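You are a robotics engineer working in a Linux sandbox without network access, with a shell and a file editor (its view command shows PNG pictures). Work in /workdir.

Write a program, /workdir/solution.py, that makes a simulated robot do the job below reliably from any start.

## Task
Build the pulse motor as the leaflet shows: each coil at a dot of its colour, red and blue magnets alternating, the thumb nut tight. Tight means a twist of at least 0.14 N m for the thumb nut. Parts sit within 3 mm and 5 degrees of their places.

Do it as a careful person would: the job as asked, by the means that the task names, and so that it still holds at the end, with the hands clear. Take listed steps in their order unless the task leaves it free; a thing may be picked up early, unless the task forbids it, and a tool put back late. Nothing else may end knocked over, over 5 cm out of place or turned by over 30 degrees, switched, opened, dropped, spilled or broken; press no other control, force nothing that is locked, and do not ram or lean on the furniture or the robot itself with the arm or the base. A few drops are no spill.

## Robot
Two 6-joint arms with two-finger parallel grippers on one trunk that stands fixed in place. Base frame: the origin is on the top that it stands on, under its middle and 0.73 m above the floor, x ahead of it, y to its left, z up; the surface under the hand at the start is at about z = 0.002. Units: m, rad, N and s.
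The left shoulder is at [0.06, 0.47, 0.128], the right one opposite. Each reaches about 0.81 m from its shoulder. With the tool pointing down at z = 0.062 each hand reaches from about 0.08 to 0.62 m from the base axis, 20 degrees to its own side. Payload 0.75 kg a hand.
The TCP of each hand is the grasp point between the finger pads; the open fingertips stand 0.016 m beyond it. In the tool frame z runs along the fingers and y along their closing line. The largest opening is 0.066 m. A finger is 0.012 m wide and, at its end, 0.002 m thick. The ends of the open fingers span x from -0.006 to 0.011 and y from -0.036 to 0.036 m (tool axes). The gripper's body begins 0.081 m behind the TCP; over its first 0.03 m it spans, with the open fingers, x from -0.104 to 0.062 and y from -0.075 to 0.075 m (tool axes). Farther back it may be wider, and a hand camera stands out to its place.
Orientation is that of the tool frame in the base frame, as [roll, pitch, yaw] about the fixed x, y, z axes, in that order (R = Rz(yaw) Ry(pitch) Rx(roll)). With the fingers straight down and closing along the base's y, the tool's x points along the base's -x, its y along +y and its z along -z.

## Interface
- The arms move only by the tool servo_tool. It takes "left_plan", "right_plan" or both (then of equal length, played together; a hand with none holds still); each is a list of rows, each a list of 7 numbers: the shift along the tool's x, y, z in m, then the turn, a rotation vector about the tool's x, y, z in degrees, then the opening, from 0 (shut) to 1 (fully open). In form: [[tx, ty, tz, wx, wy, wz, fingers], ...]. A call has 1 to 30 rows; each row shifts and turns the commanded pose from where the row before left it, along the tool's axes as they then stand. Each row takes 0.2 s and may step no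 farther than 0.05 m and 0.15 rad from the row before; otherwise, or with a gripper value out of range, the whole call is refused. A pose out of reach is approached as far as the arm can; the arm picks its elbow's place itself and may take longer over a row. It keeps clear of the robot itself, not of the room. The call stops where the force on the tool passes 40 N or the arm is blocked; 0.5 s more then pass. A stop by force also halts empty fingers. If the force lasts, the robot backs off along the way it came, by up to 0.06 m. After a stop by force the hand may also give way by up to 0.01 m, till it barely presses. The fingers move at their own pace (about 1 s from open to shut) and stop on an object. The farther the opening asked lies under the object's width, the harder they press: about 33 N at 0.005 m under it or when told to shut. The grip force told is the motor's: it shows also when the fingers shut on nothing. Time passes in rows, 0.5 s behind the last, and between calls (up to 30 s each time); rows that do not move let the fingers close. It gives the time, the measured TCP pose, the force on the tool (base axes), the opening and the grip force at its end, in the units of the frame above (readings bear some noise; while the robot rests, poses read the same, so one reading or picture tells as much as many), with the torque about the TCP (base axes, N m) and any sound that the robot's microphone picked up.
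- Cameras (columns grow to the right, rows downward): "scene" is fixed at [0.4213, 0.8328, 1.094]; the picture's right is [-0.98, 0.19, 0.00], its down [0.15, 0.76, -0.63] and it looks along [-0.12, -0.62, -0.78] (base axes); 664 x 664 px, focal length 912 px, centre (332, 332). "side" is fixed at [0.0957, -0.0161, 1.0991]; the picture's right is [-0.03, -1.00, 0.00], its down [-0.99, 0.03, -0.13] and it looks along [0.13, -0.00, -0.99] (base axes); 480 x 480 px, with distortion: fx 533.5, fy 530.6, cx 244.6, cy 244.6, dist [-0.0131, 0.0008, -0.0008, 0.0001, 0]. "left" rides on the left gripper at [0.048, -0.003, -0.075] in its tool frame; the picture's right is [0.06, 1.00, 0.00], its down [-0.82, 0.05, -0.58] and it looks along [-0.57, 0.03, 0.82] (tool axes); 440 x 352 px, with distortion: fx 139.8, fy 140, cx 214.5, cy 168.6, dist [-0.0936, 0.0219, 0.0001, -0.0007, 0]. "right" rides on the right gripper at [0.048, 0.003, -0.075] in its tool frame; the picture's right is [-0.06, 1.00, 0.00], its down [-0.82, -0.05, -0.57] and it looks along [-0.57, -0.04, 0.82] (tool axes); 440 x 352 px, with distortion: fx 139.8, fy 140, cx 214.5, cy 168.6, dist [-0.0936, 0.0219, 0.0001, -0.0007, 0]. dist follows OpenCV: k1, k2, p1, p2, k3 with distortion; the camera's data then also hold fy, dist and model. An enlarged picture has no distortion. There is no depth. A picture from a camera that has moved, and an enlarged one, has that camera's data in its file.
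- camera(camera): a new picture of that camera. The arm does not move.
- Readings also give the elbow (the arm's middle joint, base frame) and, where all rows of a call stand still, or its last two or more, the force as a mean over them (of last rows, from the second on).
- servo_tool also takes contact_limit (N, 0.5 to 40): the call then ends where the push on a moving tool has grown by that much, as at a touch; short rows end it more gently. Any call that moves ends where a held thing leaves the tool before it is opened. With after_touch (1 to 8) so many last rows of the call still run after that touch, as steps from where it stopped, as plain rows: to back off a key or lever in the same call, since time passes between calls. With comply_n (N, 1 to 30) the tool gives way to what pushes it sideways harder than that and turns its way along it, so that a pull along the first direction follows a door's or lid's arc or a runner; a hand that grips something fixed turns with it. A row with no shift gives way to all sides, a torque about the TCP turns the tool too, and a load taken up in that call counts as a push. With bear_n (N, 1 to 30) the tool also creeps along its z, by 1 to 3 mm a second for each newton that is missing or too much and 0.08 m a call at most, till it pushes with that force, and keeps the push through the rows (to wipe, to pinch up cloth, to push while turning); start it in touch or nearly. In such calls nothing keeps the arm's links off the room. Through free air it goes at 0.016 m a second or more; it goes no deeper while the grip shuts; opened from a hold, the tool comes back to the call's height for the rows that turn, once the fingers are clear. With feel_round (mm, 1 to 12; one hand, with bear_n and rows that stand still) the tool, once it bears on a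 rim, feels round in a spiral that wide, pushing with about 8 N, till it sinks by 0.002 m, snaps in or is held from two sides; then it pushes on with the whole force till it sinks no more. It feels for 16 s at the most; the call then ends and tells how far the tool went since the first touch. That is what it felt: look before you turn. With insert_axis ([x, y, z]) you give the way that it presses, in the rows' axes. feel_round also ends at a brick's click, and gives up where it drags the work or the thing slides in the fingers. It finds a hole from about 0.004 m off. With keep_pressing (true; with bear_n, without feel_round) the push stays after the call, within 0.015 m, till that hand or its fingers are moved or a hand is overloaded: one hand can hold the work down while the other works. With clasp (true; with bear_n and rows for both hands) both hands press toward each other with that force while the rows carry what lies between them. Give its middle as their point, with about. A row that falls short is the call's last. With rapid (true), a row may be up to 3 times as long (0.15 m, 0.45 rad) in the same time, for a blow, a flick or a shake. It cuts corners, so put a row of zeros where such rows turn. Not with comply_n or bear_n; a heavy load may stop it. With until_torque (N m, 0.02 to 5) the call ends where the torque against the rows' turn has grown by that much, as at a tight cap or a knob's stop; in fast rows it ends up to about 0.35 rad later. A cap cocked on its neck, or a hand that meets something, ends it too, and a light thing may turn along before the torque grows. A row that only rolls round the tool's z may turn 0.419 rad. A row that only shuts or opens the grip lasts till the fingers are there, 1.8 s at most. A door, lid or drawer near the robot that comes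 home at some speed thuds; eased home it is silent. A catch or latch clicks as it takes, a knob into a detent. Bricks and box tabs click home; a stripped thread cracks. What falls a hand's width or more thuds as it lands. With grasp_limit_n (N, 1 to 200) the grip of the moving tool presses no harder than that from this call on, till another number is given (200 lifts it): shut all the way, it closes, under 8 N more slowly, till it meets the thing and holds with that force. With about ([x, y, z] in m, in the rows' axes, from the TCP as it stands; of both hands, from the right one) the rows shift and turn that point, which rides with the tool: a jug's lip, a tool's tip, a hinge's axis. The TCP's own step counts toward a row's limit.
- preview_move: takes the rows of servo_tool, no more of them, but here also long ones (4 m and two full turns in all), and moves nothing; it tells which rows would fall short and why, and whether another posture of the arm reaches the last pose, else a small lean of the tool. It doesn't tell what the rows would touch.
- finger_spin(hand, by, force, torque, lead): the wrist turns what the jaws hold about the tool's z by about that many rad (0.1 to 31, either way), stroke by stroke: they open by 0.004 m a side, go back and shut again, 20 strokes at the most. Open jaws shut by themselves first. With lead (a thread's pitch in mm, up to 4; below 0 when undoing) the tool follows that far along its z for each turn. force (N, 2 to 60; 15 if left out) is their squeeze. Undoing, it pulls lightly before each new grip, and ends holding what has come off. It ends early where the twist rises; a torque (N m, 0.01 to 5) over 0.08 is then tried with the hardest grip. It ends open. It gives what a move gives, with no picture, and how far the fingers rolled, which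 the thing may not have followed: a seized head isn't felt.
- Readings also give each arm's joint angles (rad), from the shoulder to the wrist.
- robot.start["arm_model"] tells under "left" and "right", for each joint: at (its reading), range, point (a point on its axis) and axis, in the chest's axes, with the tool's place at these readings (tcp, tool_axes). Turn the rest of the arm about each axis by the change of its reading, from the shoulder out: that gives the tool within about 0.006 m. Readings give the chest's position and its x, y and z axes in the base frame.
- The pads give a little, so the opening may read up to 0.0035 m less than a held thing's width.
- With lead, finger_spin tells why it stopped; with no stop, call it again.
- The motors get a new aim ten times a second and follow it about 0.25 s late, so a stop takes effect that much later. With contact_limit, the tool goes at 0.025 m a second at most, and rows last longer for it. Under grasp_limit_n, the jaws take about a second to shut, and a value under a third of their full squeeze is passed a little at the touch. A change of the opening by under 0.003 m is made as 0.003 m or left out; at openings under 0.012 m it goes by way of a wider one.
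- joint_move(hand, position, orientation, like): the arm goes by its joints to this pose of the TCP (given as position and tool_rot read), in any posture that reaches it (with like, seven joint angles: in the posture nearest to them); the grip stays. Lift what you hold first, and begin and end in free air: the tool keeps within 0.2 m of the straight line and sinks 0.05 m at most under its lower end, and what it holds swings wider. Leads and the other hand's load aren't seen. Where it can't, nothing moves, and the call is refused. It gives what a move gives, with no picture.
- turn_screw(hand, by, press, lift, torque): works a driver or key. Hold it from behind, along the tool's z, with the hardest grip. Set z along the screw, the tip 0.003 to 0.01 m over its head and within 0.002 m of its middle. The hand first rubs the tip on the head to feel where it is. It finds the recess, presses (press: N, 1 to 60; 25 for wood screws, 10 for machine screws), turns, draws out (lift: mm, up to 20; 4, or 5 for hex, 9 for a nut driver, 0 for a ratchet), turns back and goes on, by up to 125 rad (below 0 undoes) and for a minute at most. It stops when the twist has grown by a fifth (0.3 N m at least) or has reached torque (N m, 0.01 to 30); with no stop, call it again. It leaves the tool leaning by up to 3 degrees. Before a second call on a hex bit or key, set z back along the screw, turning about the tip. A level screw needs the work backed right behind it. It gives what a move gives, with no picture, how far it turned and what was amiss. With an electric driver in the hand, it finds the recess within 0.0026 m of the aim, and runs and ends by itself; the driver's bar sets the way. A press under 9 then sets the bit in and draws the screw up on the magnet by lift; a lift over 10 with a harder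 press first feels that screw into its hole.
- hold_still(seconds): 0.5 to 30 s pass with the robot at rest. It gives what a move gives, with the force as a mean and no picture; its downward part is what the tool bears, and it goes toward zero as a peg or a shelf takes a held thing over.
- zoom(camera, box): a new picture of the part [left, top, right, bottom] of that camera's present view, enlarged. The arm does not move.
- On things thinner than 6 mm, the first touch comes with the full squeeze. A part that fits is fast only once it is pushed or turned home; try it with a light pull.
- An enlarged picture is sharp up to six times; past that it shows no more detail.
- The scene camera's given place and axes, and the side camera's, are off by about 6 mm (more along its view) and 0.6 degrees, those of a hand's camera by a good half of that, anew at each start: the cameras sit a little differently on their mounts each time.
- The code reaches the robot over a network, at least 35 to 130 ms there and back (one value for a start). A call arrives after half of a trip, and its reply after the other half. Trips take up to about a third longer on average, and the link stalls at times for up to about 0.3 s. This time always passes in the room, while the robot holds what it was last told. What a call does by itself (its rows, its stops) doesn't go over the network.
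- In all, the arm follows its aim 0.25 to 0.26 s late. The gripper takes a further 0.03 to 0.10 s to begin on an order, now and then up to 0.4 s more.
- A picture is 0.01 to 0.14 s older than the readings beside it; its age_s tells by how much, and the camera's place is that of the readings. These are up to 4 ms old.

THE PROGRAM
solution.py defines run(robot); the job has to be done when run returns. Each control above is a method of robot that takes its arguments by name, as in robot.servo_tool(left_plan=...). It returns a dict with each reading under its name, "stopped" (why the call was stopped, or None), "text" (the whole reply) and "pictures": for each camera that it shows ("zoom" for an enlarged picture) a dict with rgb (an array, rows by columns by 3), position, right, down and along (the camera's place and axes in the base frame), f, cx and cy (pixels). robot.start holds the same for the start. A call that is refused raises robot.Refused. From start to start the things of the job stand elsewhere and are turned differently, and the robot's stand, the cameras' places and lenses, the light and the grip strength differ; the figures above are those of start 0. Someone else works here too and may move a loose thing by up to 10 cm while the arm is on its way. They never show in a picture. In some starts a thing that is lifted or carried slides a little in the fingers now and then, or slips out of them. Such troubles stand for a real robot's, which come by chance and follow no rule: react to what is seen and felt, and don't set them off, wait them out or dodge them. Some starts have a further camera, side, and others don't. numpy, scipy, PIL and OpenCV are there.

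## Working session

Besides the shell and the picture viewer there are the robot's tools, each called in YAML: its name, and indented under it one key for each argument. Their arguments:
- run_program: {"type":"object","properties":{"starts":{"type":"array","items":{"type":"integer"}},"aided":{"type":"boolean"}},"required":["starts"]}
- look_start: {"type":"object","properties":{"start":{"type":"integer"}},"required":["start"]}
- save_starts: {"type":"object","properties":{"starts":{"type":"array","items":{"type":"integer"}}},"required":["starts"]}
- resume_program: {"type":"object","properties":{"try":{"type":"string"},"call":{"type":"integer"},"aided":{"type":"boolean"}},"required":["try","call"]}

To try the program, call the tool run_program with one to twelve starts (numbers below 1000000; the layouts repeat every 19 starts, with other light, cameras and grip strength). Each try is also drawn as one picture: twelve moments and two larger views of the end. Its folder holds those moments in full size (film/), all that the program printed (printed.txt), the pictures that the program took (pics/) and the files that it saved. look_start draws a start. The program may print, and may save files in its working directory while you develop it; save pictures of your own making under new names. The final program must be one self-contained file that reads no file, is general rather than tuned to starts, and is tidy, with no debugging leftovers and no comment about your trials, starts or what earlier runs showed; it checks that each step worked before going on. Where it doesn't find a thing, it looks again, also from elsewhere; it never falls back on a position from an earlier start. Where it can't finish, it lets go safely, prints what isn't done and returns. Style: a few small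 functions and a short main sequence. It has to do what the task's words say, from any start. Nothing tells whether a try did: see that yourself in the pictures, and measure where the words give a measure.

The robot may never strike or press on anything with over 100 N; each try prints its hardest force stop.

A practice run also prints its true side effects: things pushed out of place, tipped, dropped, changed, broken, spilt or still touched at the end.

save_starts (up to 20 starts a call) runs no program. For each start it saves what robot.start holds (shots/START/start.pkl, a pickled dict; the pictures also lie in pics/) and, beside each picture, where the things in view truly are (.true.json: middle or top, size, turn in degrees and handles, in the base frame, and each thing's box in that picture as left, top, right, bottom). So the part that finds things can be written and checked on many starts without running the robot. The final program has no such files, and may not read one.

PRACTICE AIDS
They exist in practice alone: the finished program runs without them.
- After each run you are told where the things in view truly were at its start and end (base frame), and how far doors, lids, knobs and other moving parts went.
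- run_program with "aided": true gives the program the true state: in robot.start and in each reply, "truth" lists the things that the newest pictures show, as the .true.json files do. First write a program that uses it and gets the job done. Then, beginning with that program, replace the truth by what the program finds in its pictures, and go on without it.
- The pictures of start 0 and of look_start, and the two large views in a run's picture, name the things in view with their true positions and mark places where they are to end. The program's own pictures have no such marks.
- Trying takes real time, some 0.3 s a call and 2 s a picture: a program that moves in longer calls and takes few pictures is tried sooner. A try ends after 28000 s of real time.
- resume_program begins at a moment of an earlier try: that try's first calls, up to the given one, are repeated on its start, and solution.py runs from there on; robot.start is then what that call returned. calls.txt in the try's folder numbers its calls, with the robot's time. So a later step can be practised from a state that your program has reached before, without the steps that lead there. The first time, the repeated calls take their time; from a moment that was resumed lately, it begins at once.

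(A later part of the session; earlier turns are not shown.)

run_program:
  starts: [61,63,66,67,68,69,70,71,72,73,74,75]

```text
start 61: the program ran to its end; ended at 975 s after 590 calls; force stops 0; side effects: none; picture: runs/030_start61/film.png
truly, at the start (base frame, m): stator base middle [0.341, -0.055, 0.047], turned -99.0 degrees; yellow stator coil middle [0.148, 0.088, 0.012], turned -73.0 degrees; green stator coil middle [0.275, 0.212, 0.013], turned -48.0 degrees; white stator coil middle [0.43, 0.095, 0.013], turned 1.0 degrees; yellow stator coil middle [0.417, 0.18, 0.013], turned 33.0 degrees; green stator coil middle [0.137, 0.163, 0.011], turned -90.0 degrees; white stator coil middle [0.374, 0.108, 0.013], turned 159.0 degrees; brass spacer middle [0.252, 0.282, 0.014], turned 70.0 degrees; magnet rotor middle [0.307, -0.279, 0.016], turned -111.0 degrees; red magnet plug middle [0.063, -0.139, 0.012], turned -11.0 degrees; blue magnet plug middle [0.423, -0.247, 0.014], turned -160.0 degrees; red magnet plug middle [0.163, 0.017, 0.014], turned -110.0 degrees; blue magnet plug middle [0.175, -0.153, 0.014], turned 161.0 degrees; thrust collar middle [0.085, 0.265, 0.005], turned -154.0 degrees; thumb nut middle [0.419, 0.264, 0.011], turned 91.0 degrees; leaflet middle [0.582, -0.054, 0.133], turned -89.0 degrees
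truly, at the end (base frame, m): stator base middle [0.34, -0.053, 0.047], turned -101.0 degrees; yellow stator coil middle [0.339, -0.101, 0.029], turned -84.0 degrees; green stator coil middle [0.311, -0.023, 0.029], turned -12.0 degrees; white stator coil middle [0.302, -0.07, 0.029], turned -31.0 degrees; yellow stator coil middle [0.357, -0.007, 0.029], turned 42.0 degrees; green stator coil middle [0.383, -0.086, 0.029], turned -24.0 degrees; white stator coil middle [0.393, -0.039, 0.029], turned 107.0 degrees; brass spacer middle [0.347, -0.055, 0.031], turned -111.0 degrees; magnet rotor middle [0.347, -0.055, 0.058], turned -88.0 degrees; red magnet plug middle [0.349, -0.103, 0.059], turned -104.0 degrees; blue magnet plug middle [0.3, -0.056, 0.059], turned -128.0 degrees; red magnet plug middle [0.346, -0.006, 0.059], turned -120.0 degrees; blue magnet plug middle [0.395, -0.053, 0.059], turned 151.0 degrees; thrust collar middle [0.347, -0.054, 0.077], turned 14.0 degrees; thumb nut middle [0.347, -0.054, 0.091], turned -150.0 degrees; fuse cartridge middle [0.37, 0.398, 0.018], turned -90.0 degrees
Mishap: the spacer slid in the fingers.
Mishap: the green coil is not where it was.
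The motor is built.
calls 590 pics 180 sim t 975.2 real 2123 in calls 1579

start 63: the program ran to its end; ended at 952 s after 562 calls; force stops 0; side effects: none; picture: runs/030_start63/film.png
truly, at the start (base frame, m): stator base middle [0.281, -0.053, 0.047], turned -92.0 degrees; yellow stator coil middle [0.11, -0.032, 0.011], turned 53.0 degrees; green stator coil middle [0.223, 0.097, 0.013], turned -5.0 degrees; white stator coil middle [0.41, 0.073, 0.013], turned -10.0 degrees; yellow stator coil middle [0.435, 0.157, 0.013], turned -85.0 degrees; green stator coil middle [0.299, 0.192, 0.013], turned -117.0 degrees; white stator coil middle [0.296, 0.102, 0.013], turned -146.0 degrees; brass spacer middle [0.503, 0.296, 0.013], turned -130.0 degrees; magnet rotor middle [0.094, -0.167, 0.015], turned -92.0 degrees; red magnet plug middle [0.436, 0.005, 0.014], turned 67.0 degrees; blue magnet plug middle [0.252, -0.298, 0.014], turned 132.0 degrees; red magnet plug middle [0.142, 0.088, 0.012], turned 126.0 degrees; blue magnet plug middle [0.429, -0.1, 0.014], turned -96.0 degrees; thrust collar middle [0.4, 0.219, 0.007], turned -150.0 degrees; thumb nut middle [0.453, 0.283, 0.011], turned -10.0 degrees; terminal nut middle [0.35, 0.33, 0.011], turned -90.0 degrees
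truly, at the end (base frame, m): stator base middle [0.281, -0.132, 0.047], turned -89.0 degrees; yellow stator coil middle [0.29, -0.18, 0.029], turned 24.0 degrees; green stator coil middle [0.331, -0.155, 0.029], turned 45.0 degrees; white stator coil middle [0.248, -0.157, 0.029], turned -58.0 degrees; yellow stator coil middle [0.288, -0.084, 0.029], turned -112.0 degrees; green stator coil middle [0.247, -0.109, 0.029], turned -116.0 degrees; white stator coil middle [0.33, -0.107, 0.029], turned -5.0 degrees; brass spacer middle [0.288, -0.132, 0.031], turned -4.0 degrees; magnet rotor middle [0.289, -0.132, 0.058], turned -132.0 degrees; red magnet plug middle [0.257, -0.167, 0.059], turned 78.0 degrees; blue magnet plug middle [0.324, -0.164, 0.059], turned 130.0 degrees; red magnet plug middle [0.321, -0.096, 0.059], turned 93.0 degrees; blue magnet plug middle [0.253, -0.099, 0.059], turned -86.0 degrees; thrust collar middle [0.288, -0.132, 0.077], turned -61.0 degrees; thumb nut middle [0.289, -0.132, 0.091], turned 94.0 degrees; fuse cartridge middle [0.37, 0.398, 0.018], turned -90.0 degrees
Mishap: the views of the base do not agree.
Mishap: the white coil does not show in the hand.
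Mishap: the right arm stopped: stopped in row 1 (right hand): the held thing left the tool; the commanded pose is now the measured one.
The motor is built.
calls 562 pics 178 sim t 951.7 real 2020 in calls 1483

start 66: the program ran to its end; ended at 958 s after 539 calls; force stops 0; side effects: none; picture: runs/030_start66/film.png
truly, at the start (base frame, m): stator base middle [0.345, 0.022, 0.047], turned -86.0 degrees; yellow stator coil middle [0.151, 0.087, 0.013], turned 78.0 degrees; green stator coil middle [0.16, 0.291, 0.013], turned -27.0 degrees; white stator coil middle [0.351, 0.215, 0.013], turned 96.0 degrees; yellow stator coil middle [0.387, 0.277, 0.013], turned -91.0 degrees; green stator coil middle [0.151, 0.158, 0.013], turned 44.0 degrees; white stator coil middle [0.263, 0.204, 0.013], turned -6.0 degrees; brass spacer middle [0.212, 0.366, 0.015], turned -10.0 degrees; magnet rotor middle [0.409, -0.318, 0.016], turned 160.0 degrees; red magnet plug middle [0.178, -0.078, 0.014], turned -103.0 degrees; blue magnet plug middle [0.243, -0.132, 0.014], turned 60.0 degrees; red magnet plug middle [0.2, -0.206, 0.014], turned -36.0 degrees; blue magnet plug middle [0.352, -0.126, 0.014], turned -55.0 degrees; thrust collar middle [0.332, 0.139, 0.007], turned -84.0 degrees; thumb nut middle [0.22, 0.272, 0.011], turned 12.0 degrees; terminal nut middle [0.35, 0.38, 0.011], turned -90.0 degrees
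truly, at the end (base frame, m): stator base middle [0.344, 0.02, 0.047], turned -85.0 degrees; yellow stator coil middle [0.356, -0.027, 0.029], turned -7.0 degrees; green stator coil middle [0.309, 0.042, 0.029], turned -119.0 degrees; white stator coil middle [0.391, 0.049, 0.029], turned 131.0 degrees; yellow stator coil middle [0.348, 0.068, 0.029], turned 134.0 degrees; green stator coil middle [0.395, 0.0, 0.029], turned 118.0 degrees; white stator coil middle [0.312, -0.007, 0.029], turned 8.0 degrees; brass spacer middle [0.352, 0.021, 0.031], turned 36.0 degrees; magnet rotor middle [0.352, 0.021, 0.058], turned -153.0 degrees; red magnet plug middle [0.33, 0.063, 0.059], turned -35.0 degrees; blue magnet plug middle [0.309, -0.001, 0.059], turned 160.0 degrees; red magnet plug middle [0.374, -0.021, 0.059], turned 33.0 degrees; blue magnet plug middle [0.395, 0.043, 0.059], turned -47.0 degrees; thrust collar middle [0.351, 0.021, 0.077], turned -36.0 degrees; thumb nut middle [0.352, 0.021, 0.091], turned 118.0 degrees; fuse cartridge middle [0.37, 0.448, 0.018], turned -90.0 degrees
The motor is built.
calls 539 pics 163 sim t 957.9 real 2077 in calls 1498

start 67: the program ran to its end; ended at 862 s after 525 calls; force stops 0; side effects: none; picture: runs/030_start67/film.png
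truly, at the start (base frame, m): stator base middle [0.354, 0.008, 0.047], turned -91.0 degrees; yellow stator coil middle [0.21, 0.138, 0.013], turned -25.0 degrees; green stator coil middle [0.335, 0.215, 0.013], turned -40.0 degrees; white stator coil middle [0.392, 0.134, 0.013], turned -61.0 degrees; yellow stator coil middle [0.397, 0.215, 0.013], turned 3.0 degrees; green stator coil middle [0.252, 0.212, 0.013], turned 124.0 degrees; white stator coil middle [0.205, 0.027, 0.013], turned -101.0 degrees; brass spacer middle [0.468, 0.021, 0.015], turned 165.0 degrees; magnet rotor middle [0.372, -0.195, 0.016], turned 169.0 degrees; red magnet plug middle [0.229, -0.258, 0.014], turned 159.0 degrees; blue magnet plug middle [0.105, -0.278, 0.012], turned -53.0 degrees; red magnet plug middle [0.3, -0.305, 0.014], turned 0.0 degrees; blue magnet plug middle [0.238, -0.149, 0.014], turned -166.0 degrees; thrust collar middle [0.412, 0.263, 0.007], turned -102.0 degrees; thumb nut middle [0.489, 0.224, 0.011], turned -104.0 degrees; leaflet middle [0.619, 0.01, 0.133], turned -90.0 degrees
truly, at the end (base frame, m): stator base middle [0.354, 0.008, 0.047], turned -91.0 degrees; yellow stator coil middle [0.36, -0.04, 0.029], turned -16.0 degrees; green stator coil middle [0.403, -0.016, 0.029], turned 9.0 degrees; white stator coil middle [0.404, 0.031, 0.029], turned -12.0 degrees; yellow stator coil middle [0.362, 0.056, 0.029], turned 52.0 degrees; green stator coil middle [0.32, 0.032, 0.029], turned 12.0 degrees; white stator coil middle [0.32, -0.016, 0.029], turned -53.0 degrees; brass spacer middle [0.361, 0.008, 0.031], turned 154.0 degrees; magnet rotor middle [0.361, 0.008, 0.058], turned 135.0 degrees; red magnet plug middle [0.395, 0.042, 0.059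], turned 93.0 degrees; blue magnet plug middle [0.395, -0.026, 0.059], turned 40.0 degrees; red magnet plug middle [0.327, -0.026, 0.059], turned 34.0 degrees; blue magnet plug middle [0.327, 0.042, 0.059], turned -152.0 degrees; thrust collar middle [0.362, 0.008, 0.077], turned 23.0 degrees; thumb nut middle [0.362, 0.008, 0.091], turned -24.0 degrees; voltmeter middle [0.303, 0.448, 0.014], turned -86.0 degrees
The motor is built.
calls 525 pics 153 sim t 861.9 real 1916 in calls 1377

start 68: the program ran to its end; ended at 1679 s after 500 calls; force stops 0; side effects: none; picture: runs/030_start68/film.png
truly, at the start (base frame, m): stator base middle [0.321, -0.126, 0.047], turned -3.0 degrees; yellow stator coil middle [0.182, 0.056, 0.013], turned -64.0 degrees; green stator coil middle [0.252, 0.183, 0.013], turned 61.0 degrees; white stator coil middle [0.388, 0.035, 0.013], turned -88.0 degrees; yellow stator coil middle [0.433, 0.114, 0.013], turned 92.0 degrees; green stator coil middle [0.116, 0.024, 0.011], turned 97.0 degrees; white stator coil middle [0.249, 0.101, 0.013], turned 19.0 degrees; brass spacer middle [0.399, 0.181, 0.015], turned 4.0 degrees; magnet rotor middle [0.279, -0.408, 0.016], turned 148.0 degrees; red magnet plug middle [0.115, -0.243, 0.012], turned -49.0 degrees; blue magnet plug middle [0.223, -0.242, 0.014], turned 89.0 degrees; red magnet plug middle [0.125, -0.068, 0.012], turned 109.0 degrees; blue magnet plug middle [0.075, -0.176, 0.012], turned -66.0 degrees; thrust collar middle [0.203, 0.284, 0.007], turned 123.0 degrees; thumb nut middle [0.346, 0.205, 0.011], turned 75.0 degrees; leaflet middle [0.579, -0.059, 0.133], turned -90.0 degrees
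truly, at the end (base frame, m): stator base middle [0.365, -0.201, 0.047], turned 13.0 degrees; yellow stator coil middle [0.182, 0.056, 0.013], turned -64.0 degrees; green stator coil middle [0.252, 0.183, 0.013], turned 61.0 degrees; white stator coil middle [0.388, 0.035, 0.013], turned -88.0 degrees; yellow stator coil middle [0.433, 0.114, 0.013], turned 92.0 degrees; green stator coil middle [0.116, 0.024, 0.011], turned 97.0 degrees; white stator coil middle [0.249, 0.101, 0.013], turned 19.0 degrees; brass spacer middle [0.399, 0.181, 0.015], turned 4.0 degrees; magnet rotor middle [0.279, -0.408, 0.016], turned 148.0 degrees; red magnet plug middle [0.115, -0.243, 0.012], turned -49.0 degrees; blue magnet plug middle [0.223, -0.242, 0.014], turned 89.0 degrees; red magnet plug middle [0.125, -0.068, 0.012], turned 109.0 degrees; blue magnet plug middle [0.075, -0.176, 0.012], turned -66.0 degrees; thrust collar middle [0.203, 0.284, 0.007], turned 123.0 degrees; thumb nut middle [0.346, 0.205, 0.011], turned 75.0 degrees; fuse cartridge middle [0.37, 0.398, 0.018], turned -90.0 degrees
Mishap: the views of the base do not agree.
Mishap: the views of the base do not agree.
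Mishap: the views of the base do not agree.
Mishap: the views of the base do not agree.
Mishap: the views of the base do not agree.
Mishap: the views of the base do not agree.
Mishap: the views of the base do not agree.
Mishap: the views of the base do not agree.
Not done: spacer, yellow coil, green coil, white coil, yellow coil, green coil, white coil, rotor, red magnet, red magnet, blue magnet, blue magnet, collar, thumb nut.
calls 500 pics 191 sim t 1678.8 real 2860 in calls 1623

start 69: the program ran to its end; ended at 849 s after 509 calls; force stops 0; side effects: none; picture: runs/030_start69/film.png
truly, at the start (base frame, m): stator base middle [0.333, 0.003, 0.047], turned -89.0 degrees; yellow stator coil middle [0.154, 0.133, 0.011], turned 10.0 degrees; green stator coil middle [0.242, 0.185, 0.013], turned -13.0 degrees; white stator coil middle [0.449, 0.136, 0.013], turned 6.0 degrees; yellow stator coil middle [0.308, 0.237, 0.013], turned 46.0 degrees; green stator coil middle [0.174, 0.222, 0.011], turned -35.0 degrees; white stator coil middle [0.365, 0.167, 0.013], turned 108.0 degrees; brass spacer middle [0.183, 0.291, 0.013], turned 135.0 degrees; magnet rotor middle [0.402, -0.203, 0.016], turned -64.0 degrees; red magnet plug middle [0.468, 0.035, 0.014], turned 31.0 degrees; blue magnet plug middle [0.248, -0.311, 0.014], turned 1.0 degrees; red magnet plug middle [0.201, -0.332, 0.013], turned -17.0 degrees; blue magnet plug middle [0.228, -0.256, 0.014], turned 168.0 degrees; thrust collar middle [0.238, 0.284, 0.007], turned -180.0 degrees; thumb nut middle [0.452, 0.345, 0.011], turned -70.0 degrees; terminal nut middle [0.335, 0.38, 0.011], turned -90.0 degrees
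truly, at the end (base frame, m): stator base middle [0.331, 0.004, 0.047], turned -90.0 degrees; yellow stator coil middle [0.338, -0.044, 0.029], turned 50.0 degrees; green stator coil middle [0.379, -0.021, 0.029], turned -94.0 degrees; white stator coil middle [0.297, -0.02, 0.029], turned 24.0 degrees; yellow stator coil middle [0.338, 0.052, 0.029], turned -75.0 degrees; green stator coil middle [0.297, 0.028, 0.029], turned -146.0 degrees; white stator coil middle [0.38, 0.028, 0.029], turned 146.0 degrees; brass spacer middle [0.338, 0.004, 0.031], turned -146.0 degrees; magnet rotor middle [0.339, 0.004, 0.058], turned -162.0 degrees; red magnet plug middle [0.353, -0.041, 0.059], turned -14.0 degrees; blue magnet plug middle [0.293, -0.01, 0.059], turned 21.0 degrees; red magnet plug middle [0.324, 0.05, 0.059], turned -118.0 degrees; blue magnet plug middle [0.384, 0.019, 0.059], turned 126.0 degrees; thrust collar middle [0.339, 0.004, 0.077], turned -62.0 degrees; thumb nut middle [0.338, 0.004, 0.091], turned -96.0 degrees; voltmeter middle [0.303, 0.448, 0.014], turned -86.0 degrees
The motor is built.
calls 509 pics 156 sim t 849.4 real 1884 in calls 1347

start 70: the program ran to its end; ended at 960 s after 552 calls; force stops 0; side effects: none; picture: runs/030_start70/film.png
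truly, at the start (base frame, m): stator base middle [0.316, -0.034, 0.047], turned -86.0 degrees; yellow stator coil middle [0.215, 0.109, 0.013], turned -103.0 degrees; green stator coil middle [0.335, 0.212, 0.013], turned -48.0 degrees; white stator coil middle [0.481, -0.001, 0.013], turned -95.0 degrees; yellow stator coil middle [0.464, 0.109, 0.013], turned 69.0 degrees; green stator coil middle [0.243, 0.257, 0.013], turned 72.0 degrees; white stator coil middle [0.293, 0.146, 0.013], turned 121.0 degrees; brass spacer middle [0.229, 0.164, 0.015], turned -106.0 degrees; magnet rotor middle [0.406, -0.237, 0.016], turned 47.0 degrees; red magnet plug middle [0.199, -0.161, 0.013], turned -67.0 degrees; blue magnet plug middle [0.157, 0.092, 0.012], turned -25.0 degrees; red magnet plug middle [0.448, -0.055, 0.014], turned -124.0 degrees; blue magnet plug middle [0.153, -0.012, 0.012], turned 39.0 degrees; thrust collar middle [0.059, 0.1, 0.005], turned 44.0 degrees; thumb nut middle [0.483, 0.31, 0.011], turned 164.0 degrees; terminal nut middle [0.335, 0.38, 0.011], turned -90.0 degrees
truly, at the end (base frame, m): stator base middle [0.316, -0.034, 0.047], turned -86.0 degrees; yellow stator coil middle [0.327, -0.081, 0.029], turned -119.0 degrees; green stator coil middle [0.366, -0.055, 0.029], turned -34.0 degrees; white stator coil middle [0.284, -0.06, 0.029], turned -102.0 degrees; yellow stator coil middle [0.32, 0.015, 0.029], turned -67.0 degrees; green stator coil middle [0.28, -0.012, 0.029], turned 106.0 degrees; white stator coil middle [0.363, -0.007, 0.029], turned 174.0 degrees; brass spacer middle [0.323, -0.033, 0.031], turned -92.0 degrees; magnet rotor middle [0.323, -0.033, 0.058], turned 57.0 degrees; red magnet plug middle [0.349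, 0.007, 0.059], turned -101.0 degrees; blue magnet plug middle [0.364, -0.059, 0.059], turned 1.0 degrees; red magnet plug middle [0.297, -0.073, 0.059], turned -116.0 degrees; blue magnet plug middle [0.283, -0.007, 0.059], turned 15.0 degrees; thrust collar middle [0.324, -0.033, 0.077], turned -18.0 degrees; thumb nut middle [0.324, -0.033, 0.091], turned -19.0 degrees; voltmeter middle [0.303, 0.448, 0.014], turned -86.0 degrees
Mishap: the rotor is not where it was.
The motor is built.
calls 552 pics 158 sim t 959.7 real 2108 in calls 1480

start 71: the program ran to its end; ended at 881 s after 551 calls; force stops 0; side effects: none; picture: runs/030_start71/film.png
truly, at the start (base frame, m): stator base middle [0.298, -0.04, 0.047], turned -90.0 degrees; yellow stator coil middle [0.136, 0.103, 0.011], turned 122.0 degrees; green stator coil middle [0.193, 0.166, 0.013], turned 159.0 degrees; white stator coil middle [0.342, 0.086, 0.013], turned 6.0 degrees; yellow stator coil middle [0.404, 0.104, 0.013], turned 52.0 degrees; green stator coil middle [0.178, 0.226, 0.013], turned -83.0 degrees; white stator coil middle [0.262, 0.083, 0.013], turned 153.0 degrees; brass spacer middle [0.142, 0.02, 0.013], turned 164.0 degrees; magnet rotor middle [0.367, -0.263, 0.016], turned 21.0 degrees; red magnet plug middle [0.326, 0.154, 0.014], turned 28.0 degrees; blue magnet plug middle [0.235, -0.174, 0.014], turned 149.0 degrees; red magnet plug middle [0.197, -0.389, 0.014], turned 170.0 degrees; blue magnet plug middle [0.198, -0.248, 0.014], turned 48.0 degrees; thrust collar middle [0.11, 0.163, 0.005], turned -140.0 degrees; thumb nut middle [0.388, 0.266, 0.011], turned -179.0 degrees; terminal nut middle [0.285, 0.33, 0.011], turned -90.0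 degrees
truly, at the end (base frame, m): stator base middle [0.297, -0.038, 0.047], turned -91.0 degrees; yellow stator coil middle [0.303, -0.087, 0.029], turned 101.0 degrees; green stator coil middle [0.345, -0.064, 0.029], turned -143.0 degrees; white stator coil middle [0.262, -0.062, 0.029], turned -26.0 degrees; yellow stator coil middle [0.306, 0.009, 0.029], turned -81.0 degrees; green stator coil middle [0.263, -0.014, 0.029], turned -33.0 degrees; white stator coil middle [0.346, -0.015, 0.029], turned -98.0 degrees; brass spacer middle [0.304, -0.038, 0.031], turned 144.0 degrees; magnet rotor middle [0.304, -0.038, 0.058], turned 43.0 degrees; red magnet plug middle [0.339, -0.005, 0.059], turned 130.0 degrees; blue magnet plug middle [0.271, -0.003, 0.059], turned 157.0 degrees; red magnet plug middle [0.269, -0.071, 0.059], turned 153.0 degrees; blue magnet plug middle [0.337, -0.074, 0.059], turned 62.0 degrees; thrust collar middle [0.304, -0.039, 0.077], turned -67.0 degrees; thumb nut middle [0.304, -0.038, 0.091], turned -68.0 degrees; fuse cartridge middle [0.37, 0.398, 0.018], turned -90.0 degrees
The motor is built.
calls 551 pics 156 sim t 881.0 real 1964 in calls 1451

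start 72: the program ran to its end; ended at 842 s after 509 calls; force stops 0; side effects: none; picture: runs/030_start72/film.png
truly, at the start (base frame, m): stator base middle [0.288, 0.004, 0.047], turned -87.0 degrees; yellow stator coil middle [0.112, 0.064, 0.011], turned -78.0 degrees; green stator coil middle [0.351, 0.169, 0.013], turned -19.0 degrees; white stator coil middle [0.421, -0.004, 0.013], turned -43.0 degrees; yellow stator coil middle [0.424, 0.112, 0.013], turned -88.0 degrees; green stator coil middle [0.27, 0.203, 0.013], turned -162.0 degrees; white stator coil middle [0.253, 0.142, 0.013], turned 157.0 degrees; brass spacer middle [0.139, -0.108, 0.013], turned -41.0 degrees; magnet rotor middle [0.314, -0.244, 0.016], turned 0.0 degrees; red magnet plug middle [0.206, -0.335, 0.014], turned -59.0 degrees; blue magnet plug middle [0.23, -0.123, 0.014], turned 25.0 degrees; red magnet plug middle [0.099, -0.248, 0.012], turned 55.0 degrees; blue magnet plug middle [0.32, -0.376, 0.014], turned -104.0 degrees; thrust collar middle [0.336, 0.234, 0.007], turned 98.0 degrees; thumb nut middle [0.362, 0.29, 0.011], turned 11.0 degrees; leaflet middle [0.575, -0.023, 0.133], turned -89.0 degrees
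truly, at the end (base frame, m): stator base middle [0.288, 0.003, 0.047], turned -87.0 degrees; yellow stator coil middle [0.298, -0.045, 0.029], turned -154.0 degrees; green stator coil middle [0.338, -0.019, 0.029], turned 25.0 degrees; white stator coil middle [0.256, -0.023, 0.029], turned -1.0 degrees; yellow stator coil middle [0.293, 0.051, 0.029], turned 134.0 degrees; green stator coil middle [0.253, 0.025, 0.029], turned -120.0 degrees; white stator coil middle [0.336, 0.029, 0.029], turned -141.0 degrees; brass spacer middle [0.295, 0.003, 0.031], turned -108.0 degrees; magnet rotor middle [0.295, 0.003, 0.058], turned -27.0 degrees; red magnet plug middle [0.252, 0.025, 0.059], turned 53.0 degrees; blue magnet plug middle [0.318, 0.046, 0.059], turned 19.0 degrees; red magnet plug middle [0.338, -0.018, 0.059], turned 28.0 degrees; blue magnet plug middle [0.273, -0.039, 0.059], turned -53.0 degrees; thrust collar middle [0.295, 0.003, 0.077], turned 160.0 degrees; thumb nut middle [0.296, 0.003, 0.091], turned 48.0 degrees; fuse cartridge middle [0.37, 0.448, 0.018], turned -90.0 degrees
The motor is built.
calls 509 pics 152 sim t 842.1 real 1871 in calls 1370

start 73: the program ran to its end; ended at 976 s after 567 calls; force stops 0; side effects: none; picture: runs/030_start73/film.png
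truly, at the start (base frame, m): stator base middle [0.369, -0.024, 0.047], turned -93.0 degrees; yellow stator coil middle [0.233, 0.134, 0.013], turned -4.0 degrees; green stator coil middle [0.271, 0.229, 0.013], turned 156.0 degrees; white stator coil middle [0.465, 0.138, 0.013], turned -76.0 degrees; yellow stator coil middle [0.364, 0.281, 0.013], turned -141.0 degrees; green stator coil middle [0.156, 0.163, 0.011], turned 158.0 degrees; white stator coil middle [0.334, 0.181, 0.013], turned 154.0 degrees; brass spacer middle [0.141, 0.04, 0.013], turned -169.0 degrees; magnet rotor middle [0.406, -0.242, 0.016], turned -2.0 degrees; red magnet plug middle [0.246, -0.074, 0.014], turned 66.0 degrees; blue magnet plug middle [0.177, -0.037, 0.012], turned 133.0 degrees; red magnet plug middle [0.303, -0.163, 0.014], turned 179.0 degrees; blue magnet plug middle [0.255, -0.196, 0.014], turned 54.0 degrees; thrust collar middle [0.578, 0.251, 0.005], turned 152.0 degrees; thumb nut middle [0.455, 0.201, 0.011], turned 151.0 degrees; terminal nut middle [0.335, 0.38, 0.011], turned -90.0 degrees
truly, at the end (base frame, m): stator base middle [0.371, -0.026, 0.047], turned -96.0 degrees; yellow stator coil middle [0.373, -0.074, 0.029], turned -31.0 degrees; green stator coil middle [0.339, 0.002, 0.029], turned 69.0 degrees; white stator coil middle [0.422, -0.007, 0.029], turned 57.0 degrees; yellow stator coil middle [0.383, 0.021, 0.029], turned 63.0 degrees; green stator coil middle [0.417, -0.055, 0.029], turned -169.0 degrees; white stator coil middle [0.335, -0.046, 0.029], turned 105.0 degrees; brass spacer middle [0.378, -0.026, 0.031], turned 76.0 degrees; magnet rotor middle [0.378, -0.027, 0.058], turned -6.0 degrees; red magnet plug middle [0.383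, 0.02, 0.059], turned 70.0 degrees; blue magnet plug middle [0.425, -0.032, 0.059], turned -64.0 degrees; red magnet plug middle [0.372, -0.075, 0.059], turned 73.0 degrees; blue magnet plug middle [0.33, -0.022, 0.059], turned 58.0 degrees; thrust collar middle [0.378, -0.027, 0.077], turned -176.0 degrees; thumb nut middle [0.378, -0.027, 0.091], turned -105.0 degrees; bleed resistor middle [0.363, 0.448, 0.013], turned -95.0 degrees
Mishap: the white coil is not where it was.
The motor is built.
calls 567 pics 161 sim t 975.9 real 2116 in calls 1524

start 74: the program ran to its end; ended at 2115 s after 1173 calls; force stops 0; side effects: none; picture: runs/030_start74/film.png
truly, at the start (base frame, m): stator base middle [0.34, -0.056, 0.047], turned 0.0 degrees; yellow stator coil middle [0.174, 0.058, 0.011], turned -140.0 degrees; green stator coil middle [0.319, 0.216, 0.013], turned 147.0 degrees; white stator coil middle [0.298, 0.078, 0.013], turned 47.0 degrees; yellow stator coil middle [0.37, 0.124, 0.013], turned 40.0 degrees; green stator coil middle [0.3, 0.149, 0.013], turned 176.0 degrees; white stator coil middle [0.205, 0.174, 0.013], turned 166.0 degrees; brass spacer middle [0.418, 0.067, 0.015], turned -72.0 degrees; magnet rotor middle [0.359, -0.245, 0.016], turned 152.0 degrees; red magnet plug middle [0.123, -0.034, 0.012], turned 146.0 degrees; blue magnet plug middle [0.23, -0.076, 0.014], turned -34.0 degrees; red magnet plug middle [0.174, -0.052, 0.012], turned -87.0 degrees; blue magnet plug middle [0.153, -0.229, 0.012], turned 132.0 degrees; thrust collar middle [0.373, 0.19, 0.007], turned 134.0 degrees; thumb nut middle [0.346, 0.329, 0.01], turned 80.0 degrees; leaflet middle [0.625, -0.031, 0.133], turned -90.0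 degrees
truly, at the end (base frame, m): stator base middle [0.34, -0.056, 0.047], turned 0.0 degrees; yellow stator coil middle [0.387, -0.049, 0.029], turned -180.0 degrees; green stator coil middle [0.364, -0.007, 0.029], turned -83.0 degrees; white stator coil middle [0.364, -0.09, 0.029], turned 109.0 degrees; yellow stator coil middle [0.292, -0.05, 0.029], turned -99.0 degrees; green stator coil middle [0.316, -0.091, 0.029], turned -164.0 degrees; white stator coil middle [0.316, -0.008, 0.029], turned 56.0 degrees; brass spacer middle [0.339, -0.049, 0.031], turned -71.0 degrees; magnet rotor middle [0.34, -0.049, 0.058], turned 179.0 degrees; red magnet plug middle [0.34, -0.001, 0.057], turned 146.0 degrees; blue magnet plug middle [0.23, -0.076, 0.014], turned -34.0 degrees; red magnet plug middle [0.174, -0.052, 0.012], turned -87.0 degrees; blue magnet plug middle [0.153, -0.229, 0.012], turned 132.0 degrees; thrust collar middle [0.373, 0.19, 0.007], turned 134.0 degrees; thumb nut middle [0.346, 0.329, 0.01], turned 80.0 degrees; voltmeter middle [0.303, 0.448, 0.014], turned -86.0 degrees
Mishap: the white coil is not where it was.
Mishap: no red magnet is to be seen where a hand can get at it.
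Mishap: no red magnet is to be seen where a hand can get at it.
Mishap: no red magnet is to be seen where a hand can get at it.
Mishap: no red magnet is to be seen where a hand can get at it.
Mishap: no red magnet is to be seen where a hand can get at it.
Mishap: no red magnet is to be seen where a hand can get at it.
Mishap: no red magnet is to be seen where a hand can get at it.
Mishap: no red magnet is to be seen where a hand can get at it.
Not done: red magnet, blue magnet, blue magnet, collar, thumb nut.
calls 1173 pics 581 sim t 2114.5 real 3578 in calls 2648

start 75: the program ran to its end; ended at 862 s after 537 calls; force stops 0; side effects: none; picture: runs/030_start75/film.png
truly, at the start (base frame, m): stator base middle [0.344, 0.004, 0.047], turned 178.0 degrees; yellow stator coil middle [0.131, 0.107, 0.011], turned -88.0 degrees; green stator coil middle [0.24, 0.18, 0.013], turned -139.0 degrees; white stator coil middle [0.396, 0.144, 0.013], turned 9.0 degrees; yellow stator coil middle [0.361, 0.225, 0.013], turned -68.0 degrees; green stator coil middle [0.097, 0.19, 0.011], turned -3.0 degrees; white stator coil middle [0.304, 0.157, 0.013], turned -112.0 degrees; brass spacer middle [0.174, 0.053, 0.013], turned -5.0 degrees; magnet rotor middle [0.3, -0.216, 0.016], turned -62.0 degrees; red magnet plug middle [0.218, 0.072, 0.014], turned 30.0 degrees; blue magnet plug middle [0.312, -0.337, 0.014], turned 35.0 degrees; red magnet plug middle [0.185, -0.183, 0.012], turned 15.0 degrees; blue magnet plug middle [0.199, -0.045, 0.013], turned 33.0 degrees; thrust collar middle [0.477, -0.05, 0.007], turned -111.0 degrees; thumb nut middle [0.466, 0.184, 0.011], turned -56.0 degrees; terminal nut middle [0.335, 0.38, 0.011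], turned -90.0 degrees
truly, at the end (base frame, m): stator base middle [0.342, 0.003, 0.047], turned 180.0 degrees; yellow stator coil middle [0.294, -0.005, 0.029], turned -119.0 degrees; green stator coil middle [0.367, 0.036, 0.029], turned -80.0 degrees; white stator coil middle [0.318, 0.037, 0.029], turned -72.0 degrees; yellow stator coil middle [0.39, -0.005, 0.029], turned -19.0 degrees; green stator coil middle [0.318, -0.046, 0.029], turned 76.0 degrees; white stator coil middle [0.366, -0.046, 0.029], turned 118.0 degrees; brass spacer middle [0.342, -0.005, 0.031], turned 13.0 degrees; magnet rotor middle [0.342, -0.005, 0.058], turned -139.0 degrees; red magnet plug middle [0.374, -0.041, 0.059], turned 21.0 degrees; blue magnet plug middle [0.306, -0.037, 0.059], turned -24.0 degrees; red magnet plug middle [0.31, 0.031, 0.059], turned 6.0 degrees; blue magnet plug middle [0.378, 0.026, 0.059], turned 141.0 degrees; thrust collar middle [0.342, -0.005, 0.077], turned 180.0 degrees; thumb nut middle [0.342, -0.005, 0.091], turned 129.0 degrees; bleed resistor middle [0.363, 0.448, 0.013], turned -95.0 degrees
Mishap: the white coil slid in the fingers.
The motor is built.
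calls 537 pics 152 sim t 861.9 real 1894 in calls 1443
```

```bash
cd /workdir && head -90 runs/030_start68/log.txt | cut -c1-200; echo ......; head -40 runs/030_start63/log.txt | cut -c1-200
```

```text
   [pic 1 base q 0.77 c 1.00]
   [pic 2 base q 0.10 c 0.00]
   [pic 3 base q 0.05 c 0.00]
   [pic 4 base q 0.09 c 0.00]
   [pic 5 base q 0.09 c 0.00]
   [pic 6 base q 0.13 c 0.00]
   [pic 7 base q 0.10 c 0.00]
   [pic 8 base q 0.04 c 0.00]
Mishap: the views of the base do not agree.
   at call 20
STATE t21 21 34.4
   [pic 20 base q 0.83 c 1.00]
   [pic 21 base q 0.81 c 1.00]
   [pic 22 base q 0.86 c 1.00]
   [pic 23 base q 0.78 c 1.00]
   [pic 24 base q 0.83 c 1.00]
   [pic 25 base q 0.79 c 1.00]
   [pic 26 base q 0.81 c 1.00]
   [pic 27 base q 0.80 c 1.00]
   [pic 28 base q 0.00 c 0.00]
   [pic 29 base q 0.79 c 1.00]
   [pic 30 base q 0.00 c 0.54]
   [pic 31 base q 0.83 c 1.00]
   [pic 32 base q 0.88 c 1.00]
   [pic 33 base q 0.00 c 0.26]
   [pic 34 base q 0.90 c 0.67]
Mishap: the views of the base do not agree.
   at call 86
STATE t87 87 272.0
   [pic 46 base q 0.83 c 1.00]
   [pic 47 base q 0.85 c 1.00]
   [pic 48 base q 0.82 c 1.00]
   [pic 49 base q 0.79 c 1.00]
   [pic 50 base q 0.83 c 1.00]
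   [pic 51 base q 0.85 c 1.00]
   [pic 52 base q 0.79 c 1.00]
   [pic 53 base q 0.78 c 1.00]
   [pic 54 base q 0.00 c 0.67]
   [pic 55 base q 0.81 c 1.00]
   [pic 56 base q 0.00 c 0.33]
   [pic 57 base q 0.84 c 0.88]
   [pic 58 base q 0.86 c 1.00]
   [pic 59 base q 0.00 c 0.33]
   [pic 60 base q 0.89 c 0.67]
Mishap: the views of the base do not agree.
   at call 154
STATE t155 155 515.1
   [pic 72 base q 0.83 c 1.00]
   [pic 73 base q 0.84 c 1.00]
   [pic 74 base q 0.84 c 1.00]
   [pic 75 base q 0.78 c 1.00]
   [pic 76 base q 0.82 c 1.00]
   [pic 77 base q 0.83 c 1.00]
   [pic 78 base q 0.80 c 1.00]
   [pic 79 base q 0.79 c 1.00]
   [pic 80 base q 0.00 c 0.67]
   [pic 81 base q 0.80 c 1.00]
   [pic 82 base q 0.00 c 0.67]
   [pic 83 base q 0.82 c 1.00]
   [pic 84 base q 0.84 c 0.88]
   [pic 85 base q 0.00 c 0.33]
   [pic 86 base q 0.91 c 0.67]
Mishap: the views of the base do not agree.
   at call 222
STATE t223 223 747.8
   [pic 98 base q 0.81 c 1.00]
   [pic 99 base q 0.82 c 1.00]
   [pic 100 base q 0.82 c 1.00]
   [pic 101 base q 0.77 c 1.00]
   [pic 102 base q 0.82 c 1.00]
   [pic 103 base q 0.87 c 1.00]
   [pic 104 base q 0.79 c 1.00]
   [pic 105 base q 0.79 c 1.00]
   [pic 106 base q 0.00 c 0.67]
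   [pic 107 base q 0.79 c 1.00]
   [pic 108 base q 0.00 c 0.67]
   [pic 109 base q 0.83 c 1.00]
   [pic 110 base q 0.84 c 1.00]
   [pic 111 base q 0.00 c 0.33]
   [pic 112 base q 0.88 c 0.67]
Mishap: the views of the base do not agree.
   at call 290
STATE t291 291 973.3
   [pic 124 base q 0.83 c 1.00]
   [pic 125 base q 0.83 c 1.00]
   [pic 126 base q 0.82 c 1.00]
   [pic 127 base q 0.78 c 1.00]
   [pic 128 base q 0.84 c 1.00]
   [pic 129 base q 0.89 c 1.00]
   [pic 130 base q 0.79 c 1.00]
......
   [pic 1 base q 0.91 c 1.00]
   [pic 2 base q 0.90 c 1.00]
   [pic 3 base q 0.08 c 0.00]
   [pic 4 base q 0.10 c 0.00]
   [pic 5 base q 0.07 c 0.00]
   [pic 6 base q 0.08 c 0.00]
   [pic 7 base q 0.09 c 0.00]
   [pic 8 base q 0.06 c 0.00]
Mishap: the views of the base do not agree.
   at call 20
STATE t21 21 34.2
   [pic 10 base q 0.88 c 1.00]
   [pic 11 base q 0.91 c 1.00]
   [pic 12 base q 0.93 c 1.00]
   [pic 13 base q 0.91 c 1.00]
   [pic 14 base q 0.90 c 1.00]
   [pic 15 base q 0.90 c 1.00]
   [pic 16 base q 0.86 c 1.00]
   [pic 17 base q 0.89 c 1.00]
   [pic 18 base q 0.79 c 1.00]
   [pic 19 base q 0.82 c 1.00]
   [pic 20 base q 0.87 c 1.00]
   [pic 21 base q 0.85 c 1.00]
   [pic 22 base q 0.88 c 1.00]
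   [pic 23 base q 0.76 c 1.00]
   [pic 24 base q 0.83 c 1.00]
misfit 0.6974885693384862
   [pic 25 leaflet q 0.99 c 1.00]
   [pic 26 leaflet q 0.99 c 0.82]
   [pic 28 red magnet q 0.55 c 0.40]
   [pic 29 red magnet q 0.52 c 0.36]
   [pic 30 blue magnet q 0.46 c 0.43]
   [pic 31 spacer q 0.41 c 0.41]
   [pic 32 spacer q 0.42 c 0.28]
   [pic 34 red magnet q 0.96 c 1.00]
  found red magnet [436.47   1.19  13.17] q 0.96 tilt 0 low 1.7 room 38.4 True True
   [pic 35 blue magnet q 0.86 c 1.00]
  found blue magnet [ 429.48 -103.92   13.07] q 0.86 tilt 0 low 1.6 room 45.5 True True
   [pic 38 rotor q 1.00 c 1.00]
  found rotor [  95.29 -167.57   16.11] q 1.00 tilt 1 low 1.7 room 99.7 True True
```

```bash
cd /workdir && grep -n "found\|FOUND" runs/030_start74/log.txt | head -50 | cut -c1-200; awk '/^red magnet cost/{f=1} f' runs/030_start74/log.txt | head -70 | cut -c1-200
```

```text
27:  found collar [178.43 -50.26   4.38] q 0.73 tilt 0 low -0.4 room 89.8 True True
29:  found blue magnet [239.41 -75.39  13.43] q 0.88 tilt 0 low 1.9 room 32.4 True True
31:  found red magnet [130.85 -35.61   9.86] q 1.00 tilt 0 low -1.6 room 38.8 True True
33:  found blue magnet [ 161.34 -230.33   11.18] q 0.84 tilt 0 low -0.3 room 155.2 True True
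35:  found rotor [ 367.21 -243.67   16.28] q 0.99 tilt 0 low 2.3 room 101.0 True True
39:  found yellow coil [180.1   58.84  10.96] q 0.87 tilt 0 low -0.0 room 96.5 True True
41:  found green coil [305.44 150.62  11.75] q 0.94 tilt 0 low 0.8 room 123.5 True True
43:  found white coil [303.2   79.44  12.4 ] q 0.90 tilt 0 low 1.4 room 54.2 True True
45:  found yellow coil [377.83 123.86  13.04] q 0.81 tilt 0 low 2.0 room 60.2 True True
47:  found spacer [428.52  68.39  13.13] q 1.00 tilt 0 low 0.4 room 58.1 True True
49:  found green coil [327.96 215.99  13.68] q 0.79 tilt 0 low 2.7 room 52.1 True True
51:  found thumb nut [355.61 326.67  12.47] q 0.90 tilt 0 low 3.7 room 97.1 True True
53:  found white coil [215.26 174.32  13.16] q 0.88 tilt 0 low 2.2 room 76.2 True True
55:FOUND leaflet [535.45 -28.86   3.64] [ 0. -1.  1.]
56:FOUND leaflet [534.42 660.14   3.56] [ 0. -1.  1.]
57:FOUND base [347.12 -47.45   2.48] [-0. -0.  0.]
124:  found white coil [243.86  96.01  12.57] q 0.83 tilt 0 low 1.6 room 65.3 True True
235:  found red magnet [183.3  -52.96  11.87] q 0.72 tilt 15 low -1.8 room 2.7 True False
285:  found red magnet [582.4  -36.33  12.49] q 0.59 tilt 23 low -2.0 room -46.6 False True
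308:  found red magnet [ 616.78 -200.85   25.62] q 0.59 tilt 28 low 10.8 room -47.3 False True
332:  found red magnet [544.45 125.91  21.05] q 0.63 tilt 57 low 6.4 room -10.7 False True
362:  found red magnet [593.38 -20.52  11.9 ] q 0.56 tilt 65 low -2.0 room -56.6 False True
407:  found red magnet [ 607.09 -200.27   41.63] q 0.62 tilt 28 low 26.8 room -48.0 False True
408:  found red magnet [583.19 -28.21  12.72] q 0.59 tilt 26 low -2.0 room -47.2 False True
483:  found red magnet [544.54 130.52  11.98] q 0.59 tilt 18 low -2.0 room -15.2 False True
red magnet cost 1.4 left lean 0 None call 372
   [pic 157 red magnet q 0.91 c 0.86]
  seen [-0.59  3.58  0.16 -0.2   0.09  0.01] [130.26 -32.03  -1.48]
  at [ 0.08 -0.17  0.79]
   [pic 158 red magnet q 0.86 c 0.92]
  load [ 0.16 -0.21 -0.33 -0.09 -0.16  0.  ] 18.4
   [pic 159 rotor q 0.97 c 1.00]
  host [ 0.15  0.15 -0.62  0.15 -0.01 -0.03] [346.45 -48.02  43.78]
   [pic 160 rotor q 0.93 c 0.00]
  again [ 0.51  0.08 -0.31 -0.16 -0.31 -0.03] [-0.07  0.5  -0.05]
   [pic 161 red magnet q 0.90 c 1.00]
  load [ 0.12 -0.01 -0.25 -0.01  0.06  0.  ] 18.4
   sink [0.28 0.09 9.02] [-4.3, 7.0, -0.6]
   sink [ 1.11 -1.27  8.99] [-0.2, 0.6, 0.7]
   sink [-0.51  0.07  5.68] [1.0, -0.9, 1.4]
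   sink [-0.17  0.39  1.81] [-3.0, 4.5, -0.6]
   [pic 162 red magnet q 0.79 c 1.00]
  placed [-1.18 -1.    0.41 -2.66  0.27  0.12] tilt 2.7
   [pic 163 rotor q 0.90 c 1.00]
  host [-0.14 -0.87  0.4  -0.1   2.54 -1.2 ] [347.32 -48.14  44.18]
   [pic 165 red magnet q 0.00 c 0.00]
   [pic 166 red magnet q 0.52 c 0.00]
   [pic 167 red magnet q 0.39 c 0.41]
   [pic 168 red magnet q 0.52 c 0.00]
   [pic 170 red magnet q 0.58 c 0.00]
   [pic 171 red magnet q 0.32 c 0.43]
   [pic 172 red magnet q 0.43 c 0.66]
   [pic 174 red magnet q 0.00 c 0.00]
   [pic 175 red magnet q 0.61 c 0.21]
   [pic 176 red magnet q 0.00 c 0.00]
   [pic 177 red magnet q 0.60 c 0.00]
   [pic 182 red magnet q 0.54 c 0.36]
   [pic 183 red magnet q 0.45 c 0.30]
   [pic 184 red magnet q 0.49 c 0.41]
   [pic 185 red magnet q 0.59 c 0.43]
   [pic 187 red magnet q 0.42 c 0.43]
   [pic 188 red magnet q 0.31 c 0.04]
   [pic 196 red magnet q 0.43 c 0.14]
   [pic 197 red magnet q 0.34 c 0.08]
   [pic 205 red magnet q 0.56 c 1.00]
   [pic 206 red magnet q 0.34 c 0.87]
   [pic 209 red magnet q 0.30 c 0.52]
  found red magnet [582.4  -36.33  12.49] q 0.59 tilt 23 low -2.0 room -46.6 False True
  sits [-1.35 -0.18  0.61]
STATE s9 495 899.2
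   [pic 212 rotor q 0.91 c 1.00]
  host [-0.2   0.26  0.49 -0.17 -0.16 -0.09] [347.06 -48.32  44.69]
   [pic 224 red magnet q 0.00 c 0.00]
   [pic 225 red magnet q 0.00 c 0.00]
   [pic 226 red magnet q 0.51 c 0.33]
   [pic 229 red magnet q 0.40 c 0.23]
   [pic 230 red magnet q 0.41 c 0.71]
   [pic 231 red magnet q 0.00 c 0.00]
   [pic 232 red magnet q 0.29 c 0.47]
   [pic 234 red magnet q 0.42 c 0.38]
   [pic 235 red magnet q 0.32 c 0.50]
   [pic 238 red magnet q 0.41 c 0.34]
   [pic 239 red magnet q 0.42 c 0.53]
   [pic 241 red magnet q 0.43 c 0.33]
   [pic 242 red magnet q 0.37 c 0.29]
   [pic 243 red magnet q 0.45 c 0.07]
   [pic 247 red magnet q 0.55 c 0.29]
   [pic 248 red magnet q 0.38 c 0.33]
   [pic 249 red magnet q 0.59 c 0.53]
   [pic 250 red magnet q 0.31 c 0.57]
  found red magnet [ 616.78 -200.85   25.62] q 0.59 tilt 28 low 10.8 room -47.3 False True
Mishap: no red magnet is to be seen where a hand can get at it.
   at call 574
STATE t575 575 1036.7
   [pic 257 rotor q 0.96 c 1.00]
```

```bash
cd /workdir && sed -n 18,34p runs/030_start74/log.txt | cut -c1-150; cat sh.py; python3 sh.py 030_start68:28,29,30,31,32,33,34 030_start74:19,20,21,22,23
```

```text
   [pic 17 leaflet q 1.00 c 1.00]
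   [pic 19 white coil q 0.29 c 0.49]
   [pic 20 red magnet q 0.42 c 0.43]
   [pic 21 blue magnet q 0.47 c 0.33]
   [pic 22 spacer q 0.41 c 0.06]
   [pic 23 spacer q 0.45 c 0.11]
   [pic 24 spacer q 0.43 c 0.43]
   [pic 25 spacer q 0.40 c 0.36]
   [pic 28 collar q 0.73 c 0.38]
  found collar [178.43 -50.26   4.38] q 0.73 tilt 0 low -0.4 room 89.8 True True
   [pic 29 blue magnet q 0.88 c 1.00]
  found blue magnet [239.41 -75.39  13.43] q 0.88 tilt 0 low 1.9 room 32.4 True True
   [pic 31 red magnet q 1.00 c 0.82]
  found red magnet [130.85 -35.61   9.86] q 1.00 tilt 0 low -1.6 room 38.8 True True
   [pic 33 blue magnet q 0.84 c 0.88]
  found blue magnet [ 161.34 -230.33   11.18] q 0.84 tilt 0 low -0.3 room 155.2 True True
   [pic 36 rotor q 0.99 c 1.00]
# sh.py run:pic[:fit],... -> v/a.png
from dev import *
ims=[]
for a in sys.argv[1:]:
    run,ids=a.split(':'); L=log(run+'/..' if False else run) if False else pickle.load(open(f'runs/{run}/log.pkl','rb'))
    for x in ids.split(','):
        i,*k=map(int,x.split('.')); e=L[i]; f=[e['fits'][k[0]]] if k else sorted(e['fits'],key=lambda f:-f[3])[:1]
        ims.append(draw(V(e),[(Shape(**x[0]),x[2]) for x in f],1,f'{run} {x} '+' '.join('%s %.2f'%(x[0]['name'],x[3]) for x in f)))
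mont(ims,'v/a.png',min(4,len(ims)),440)
```

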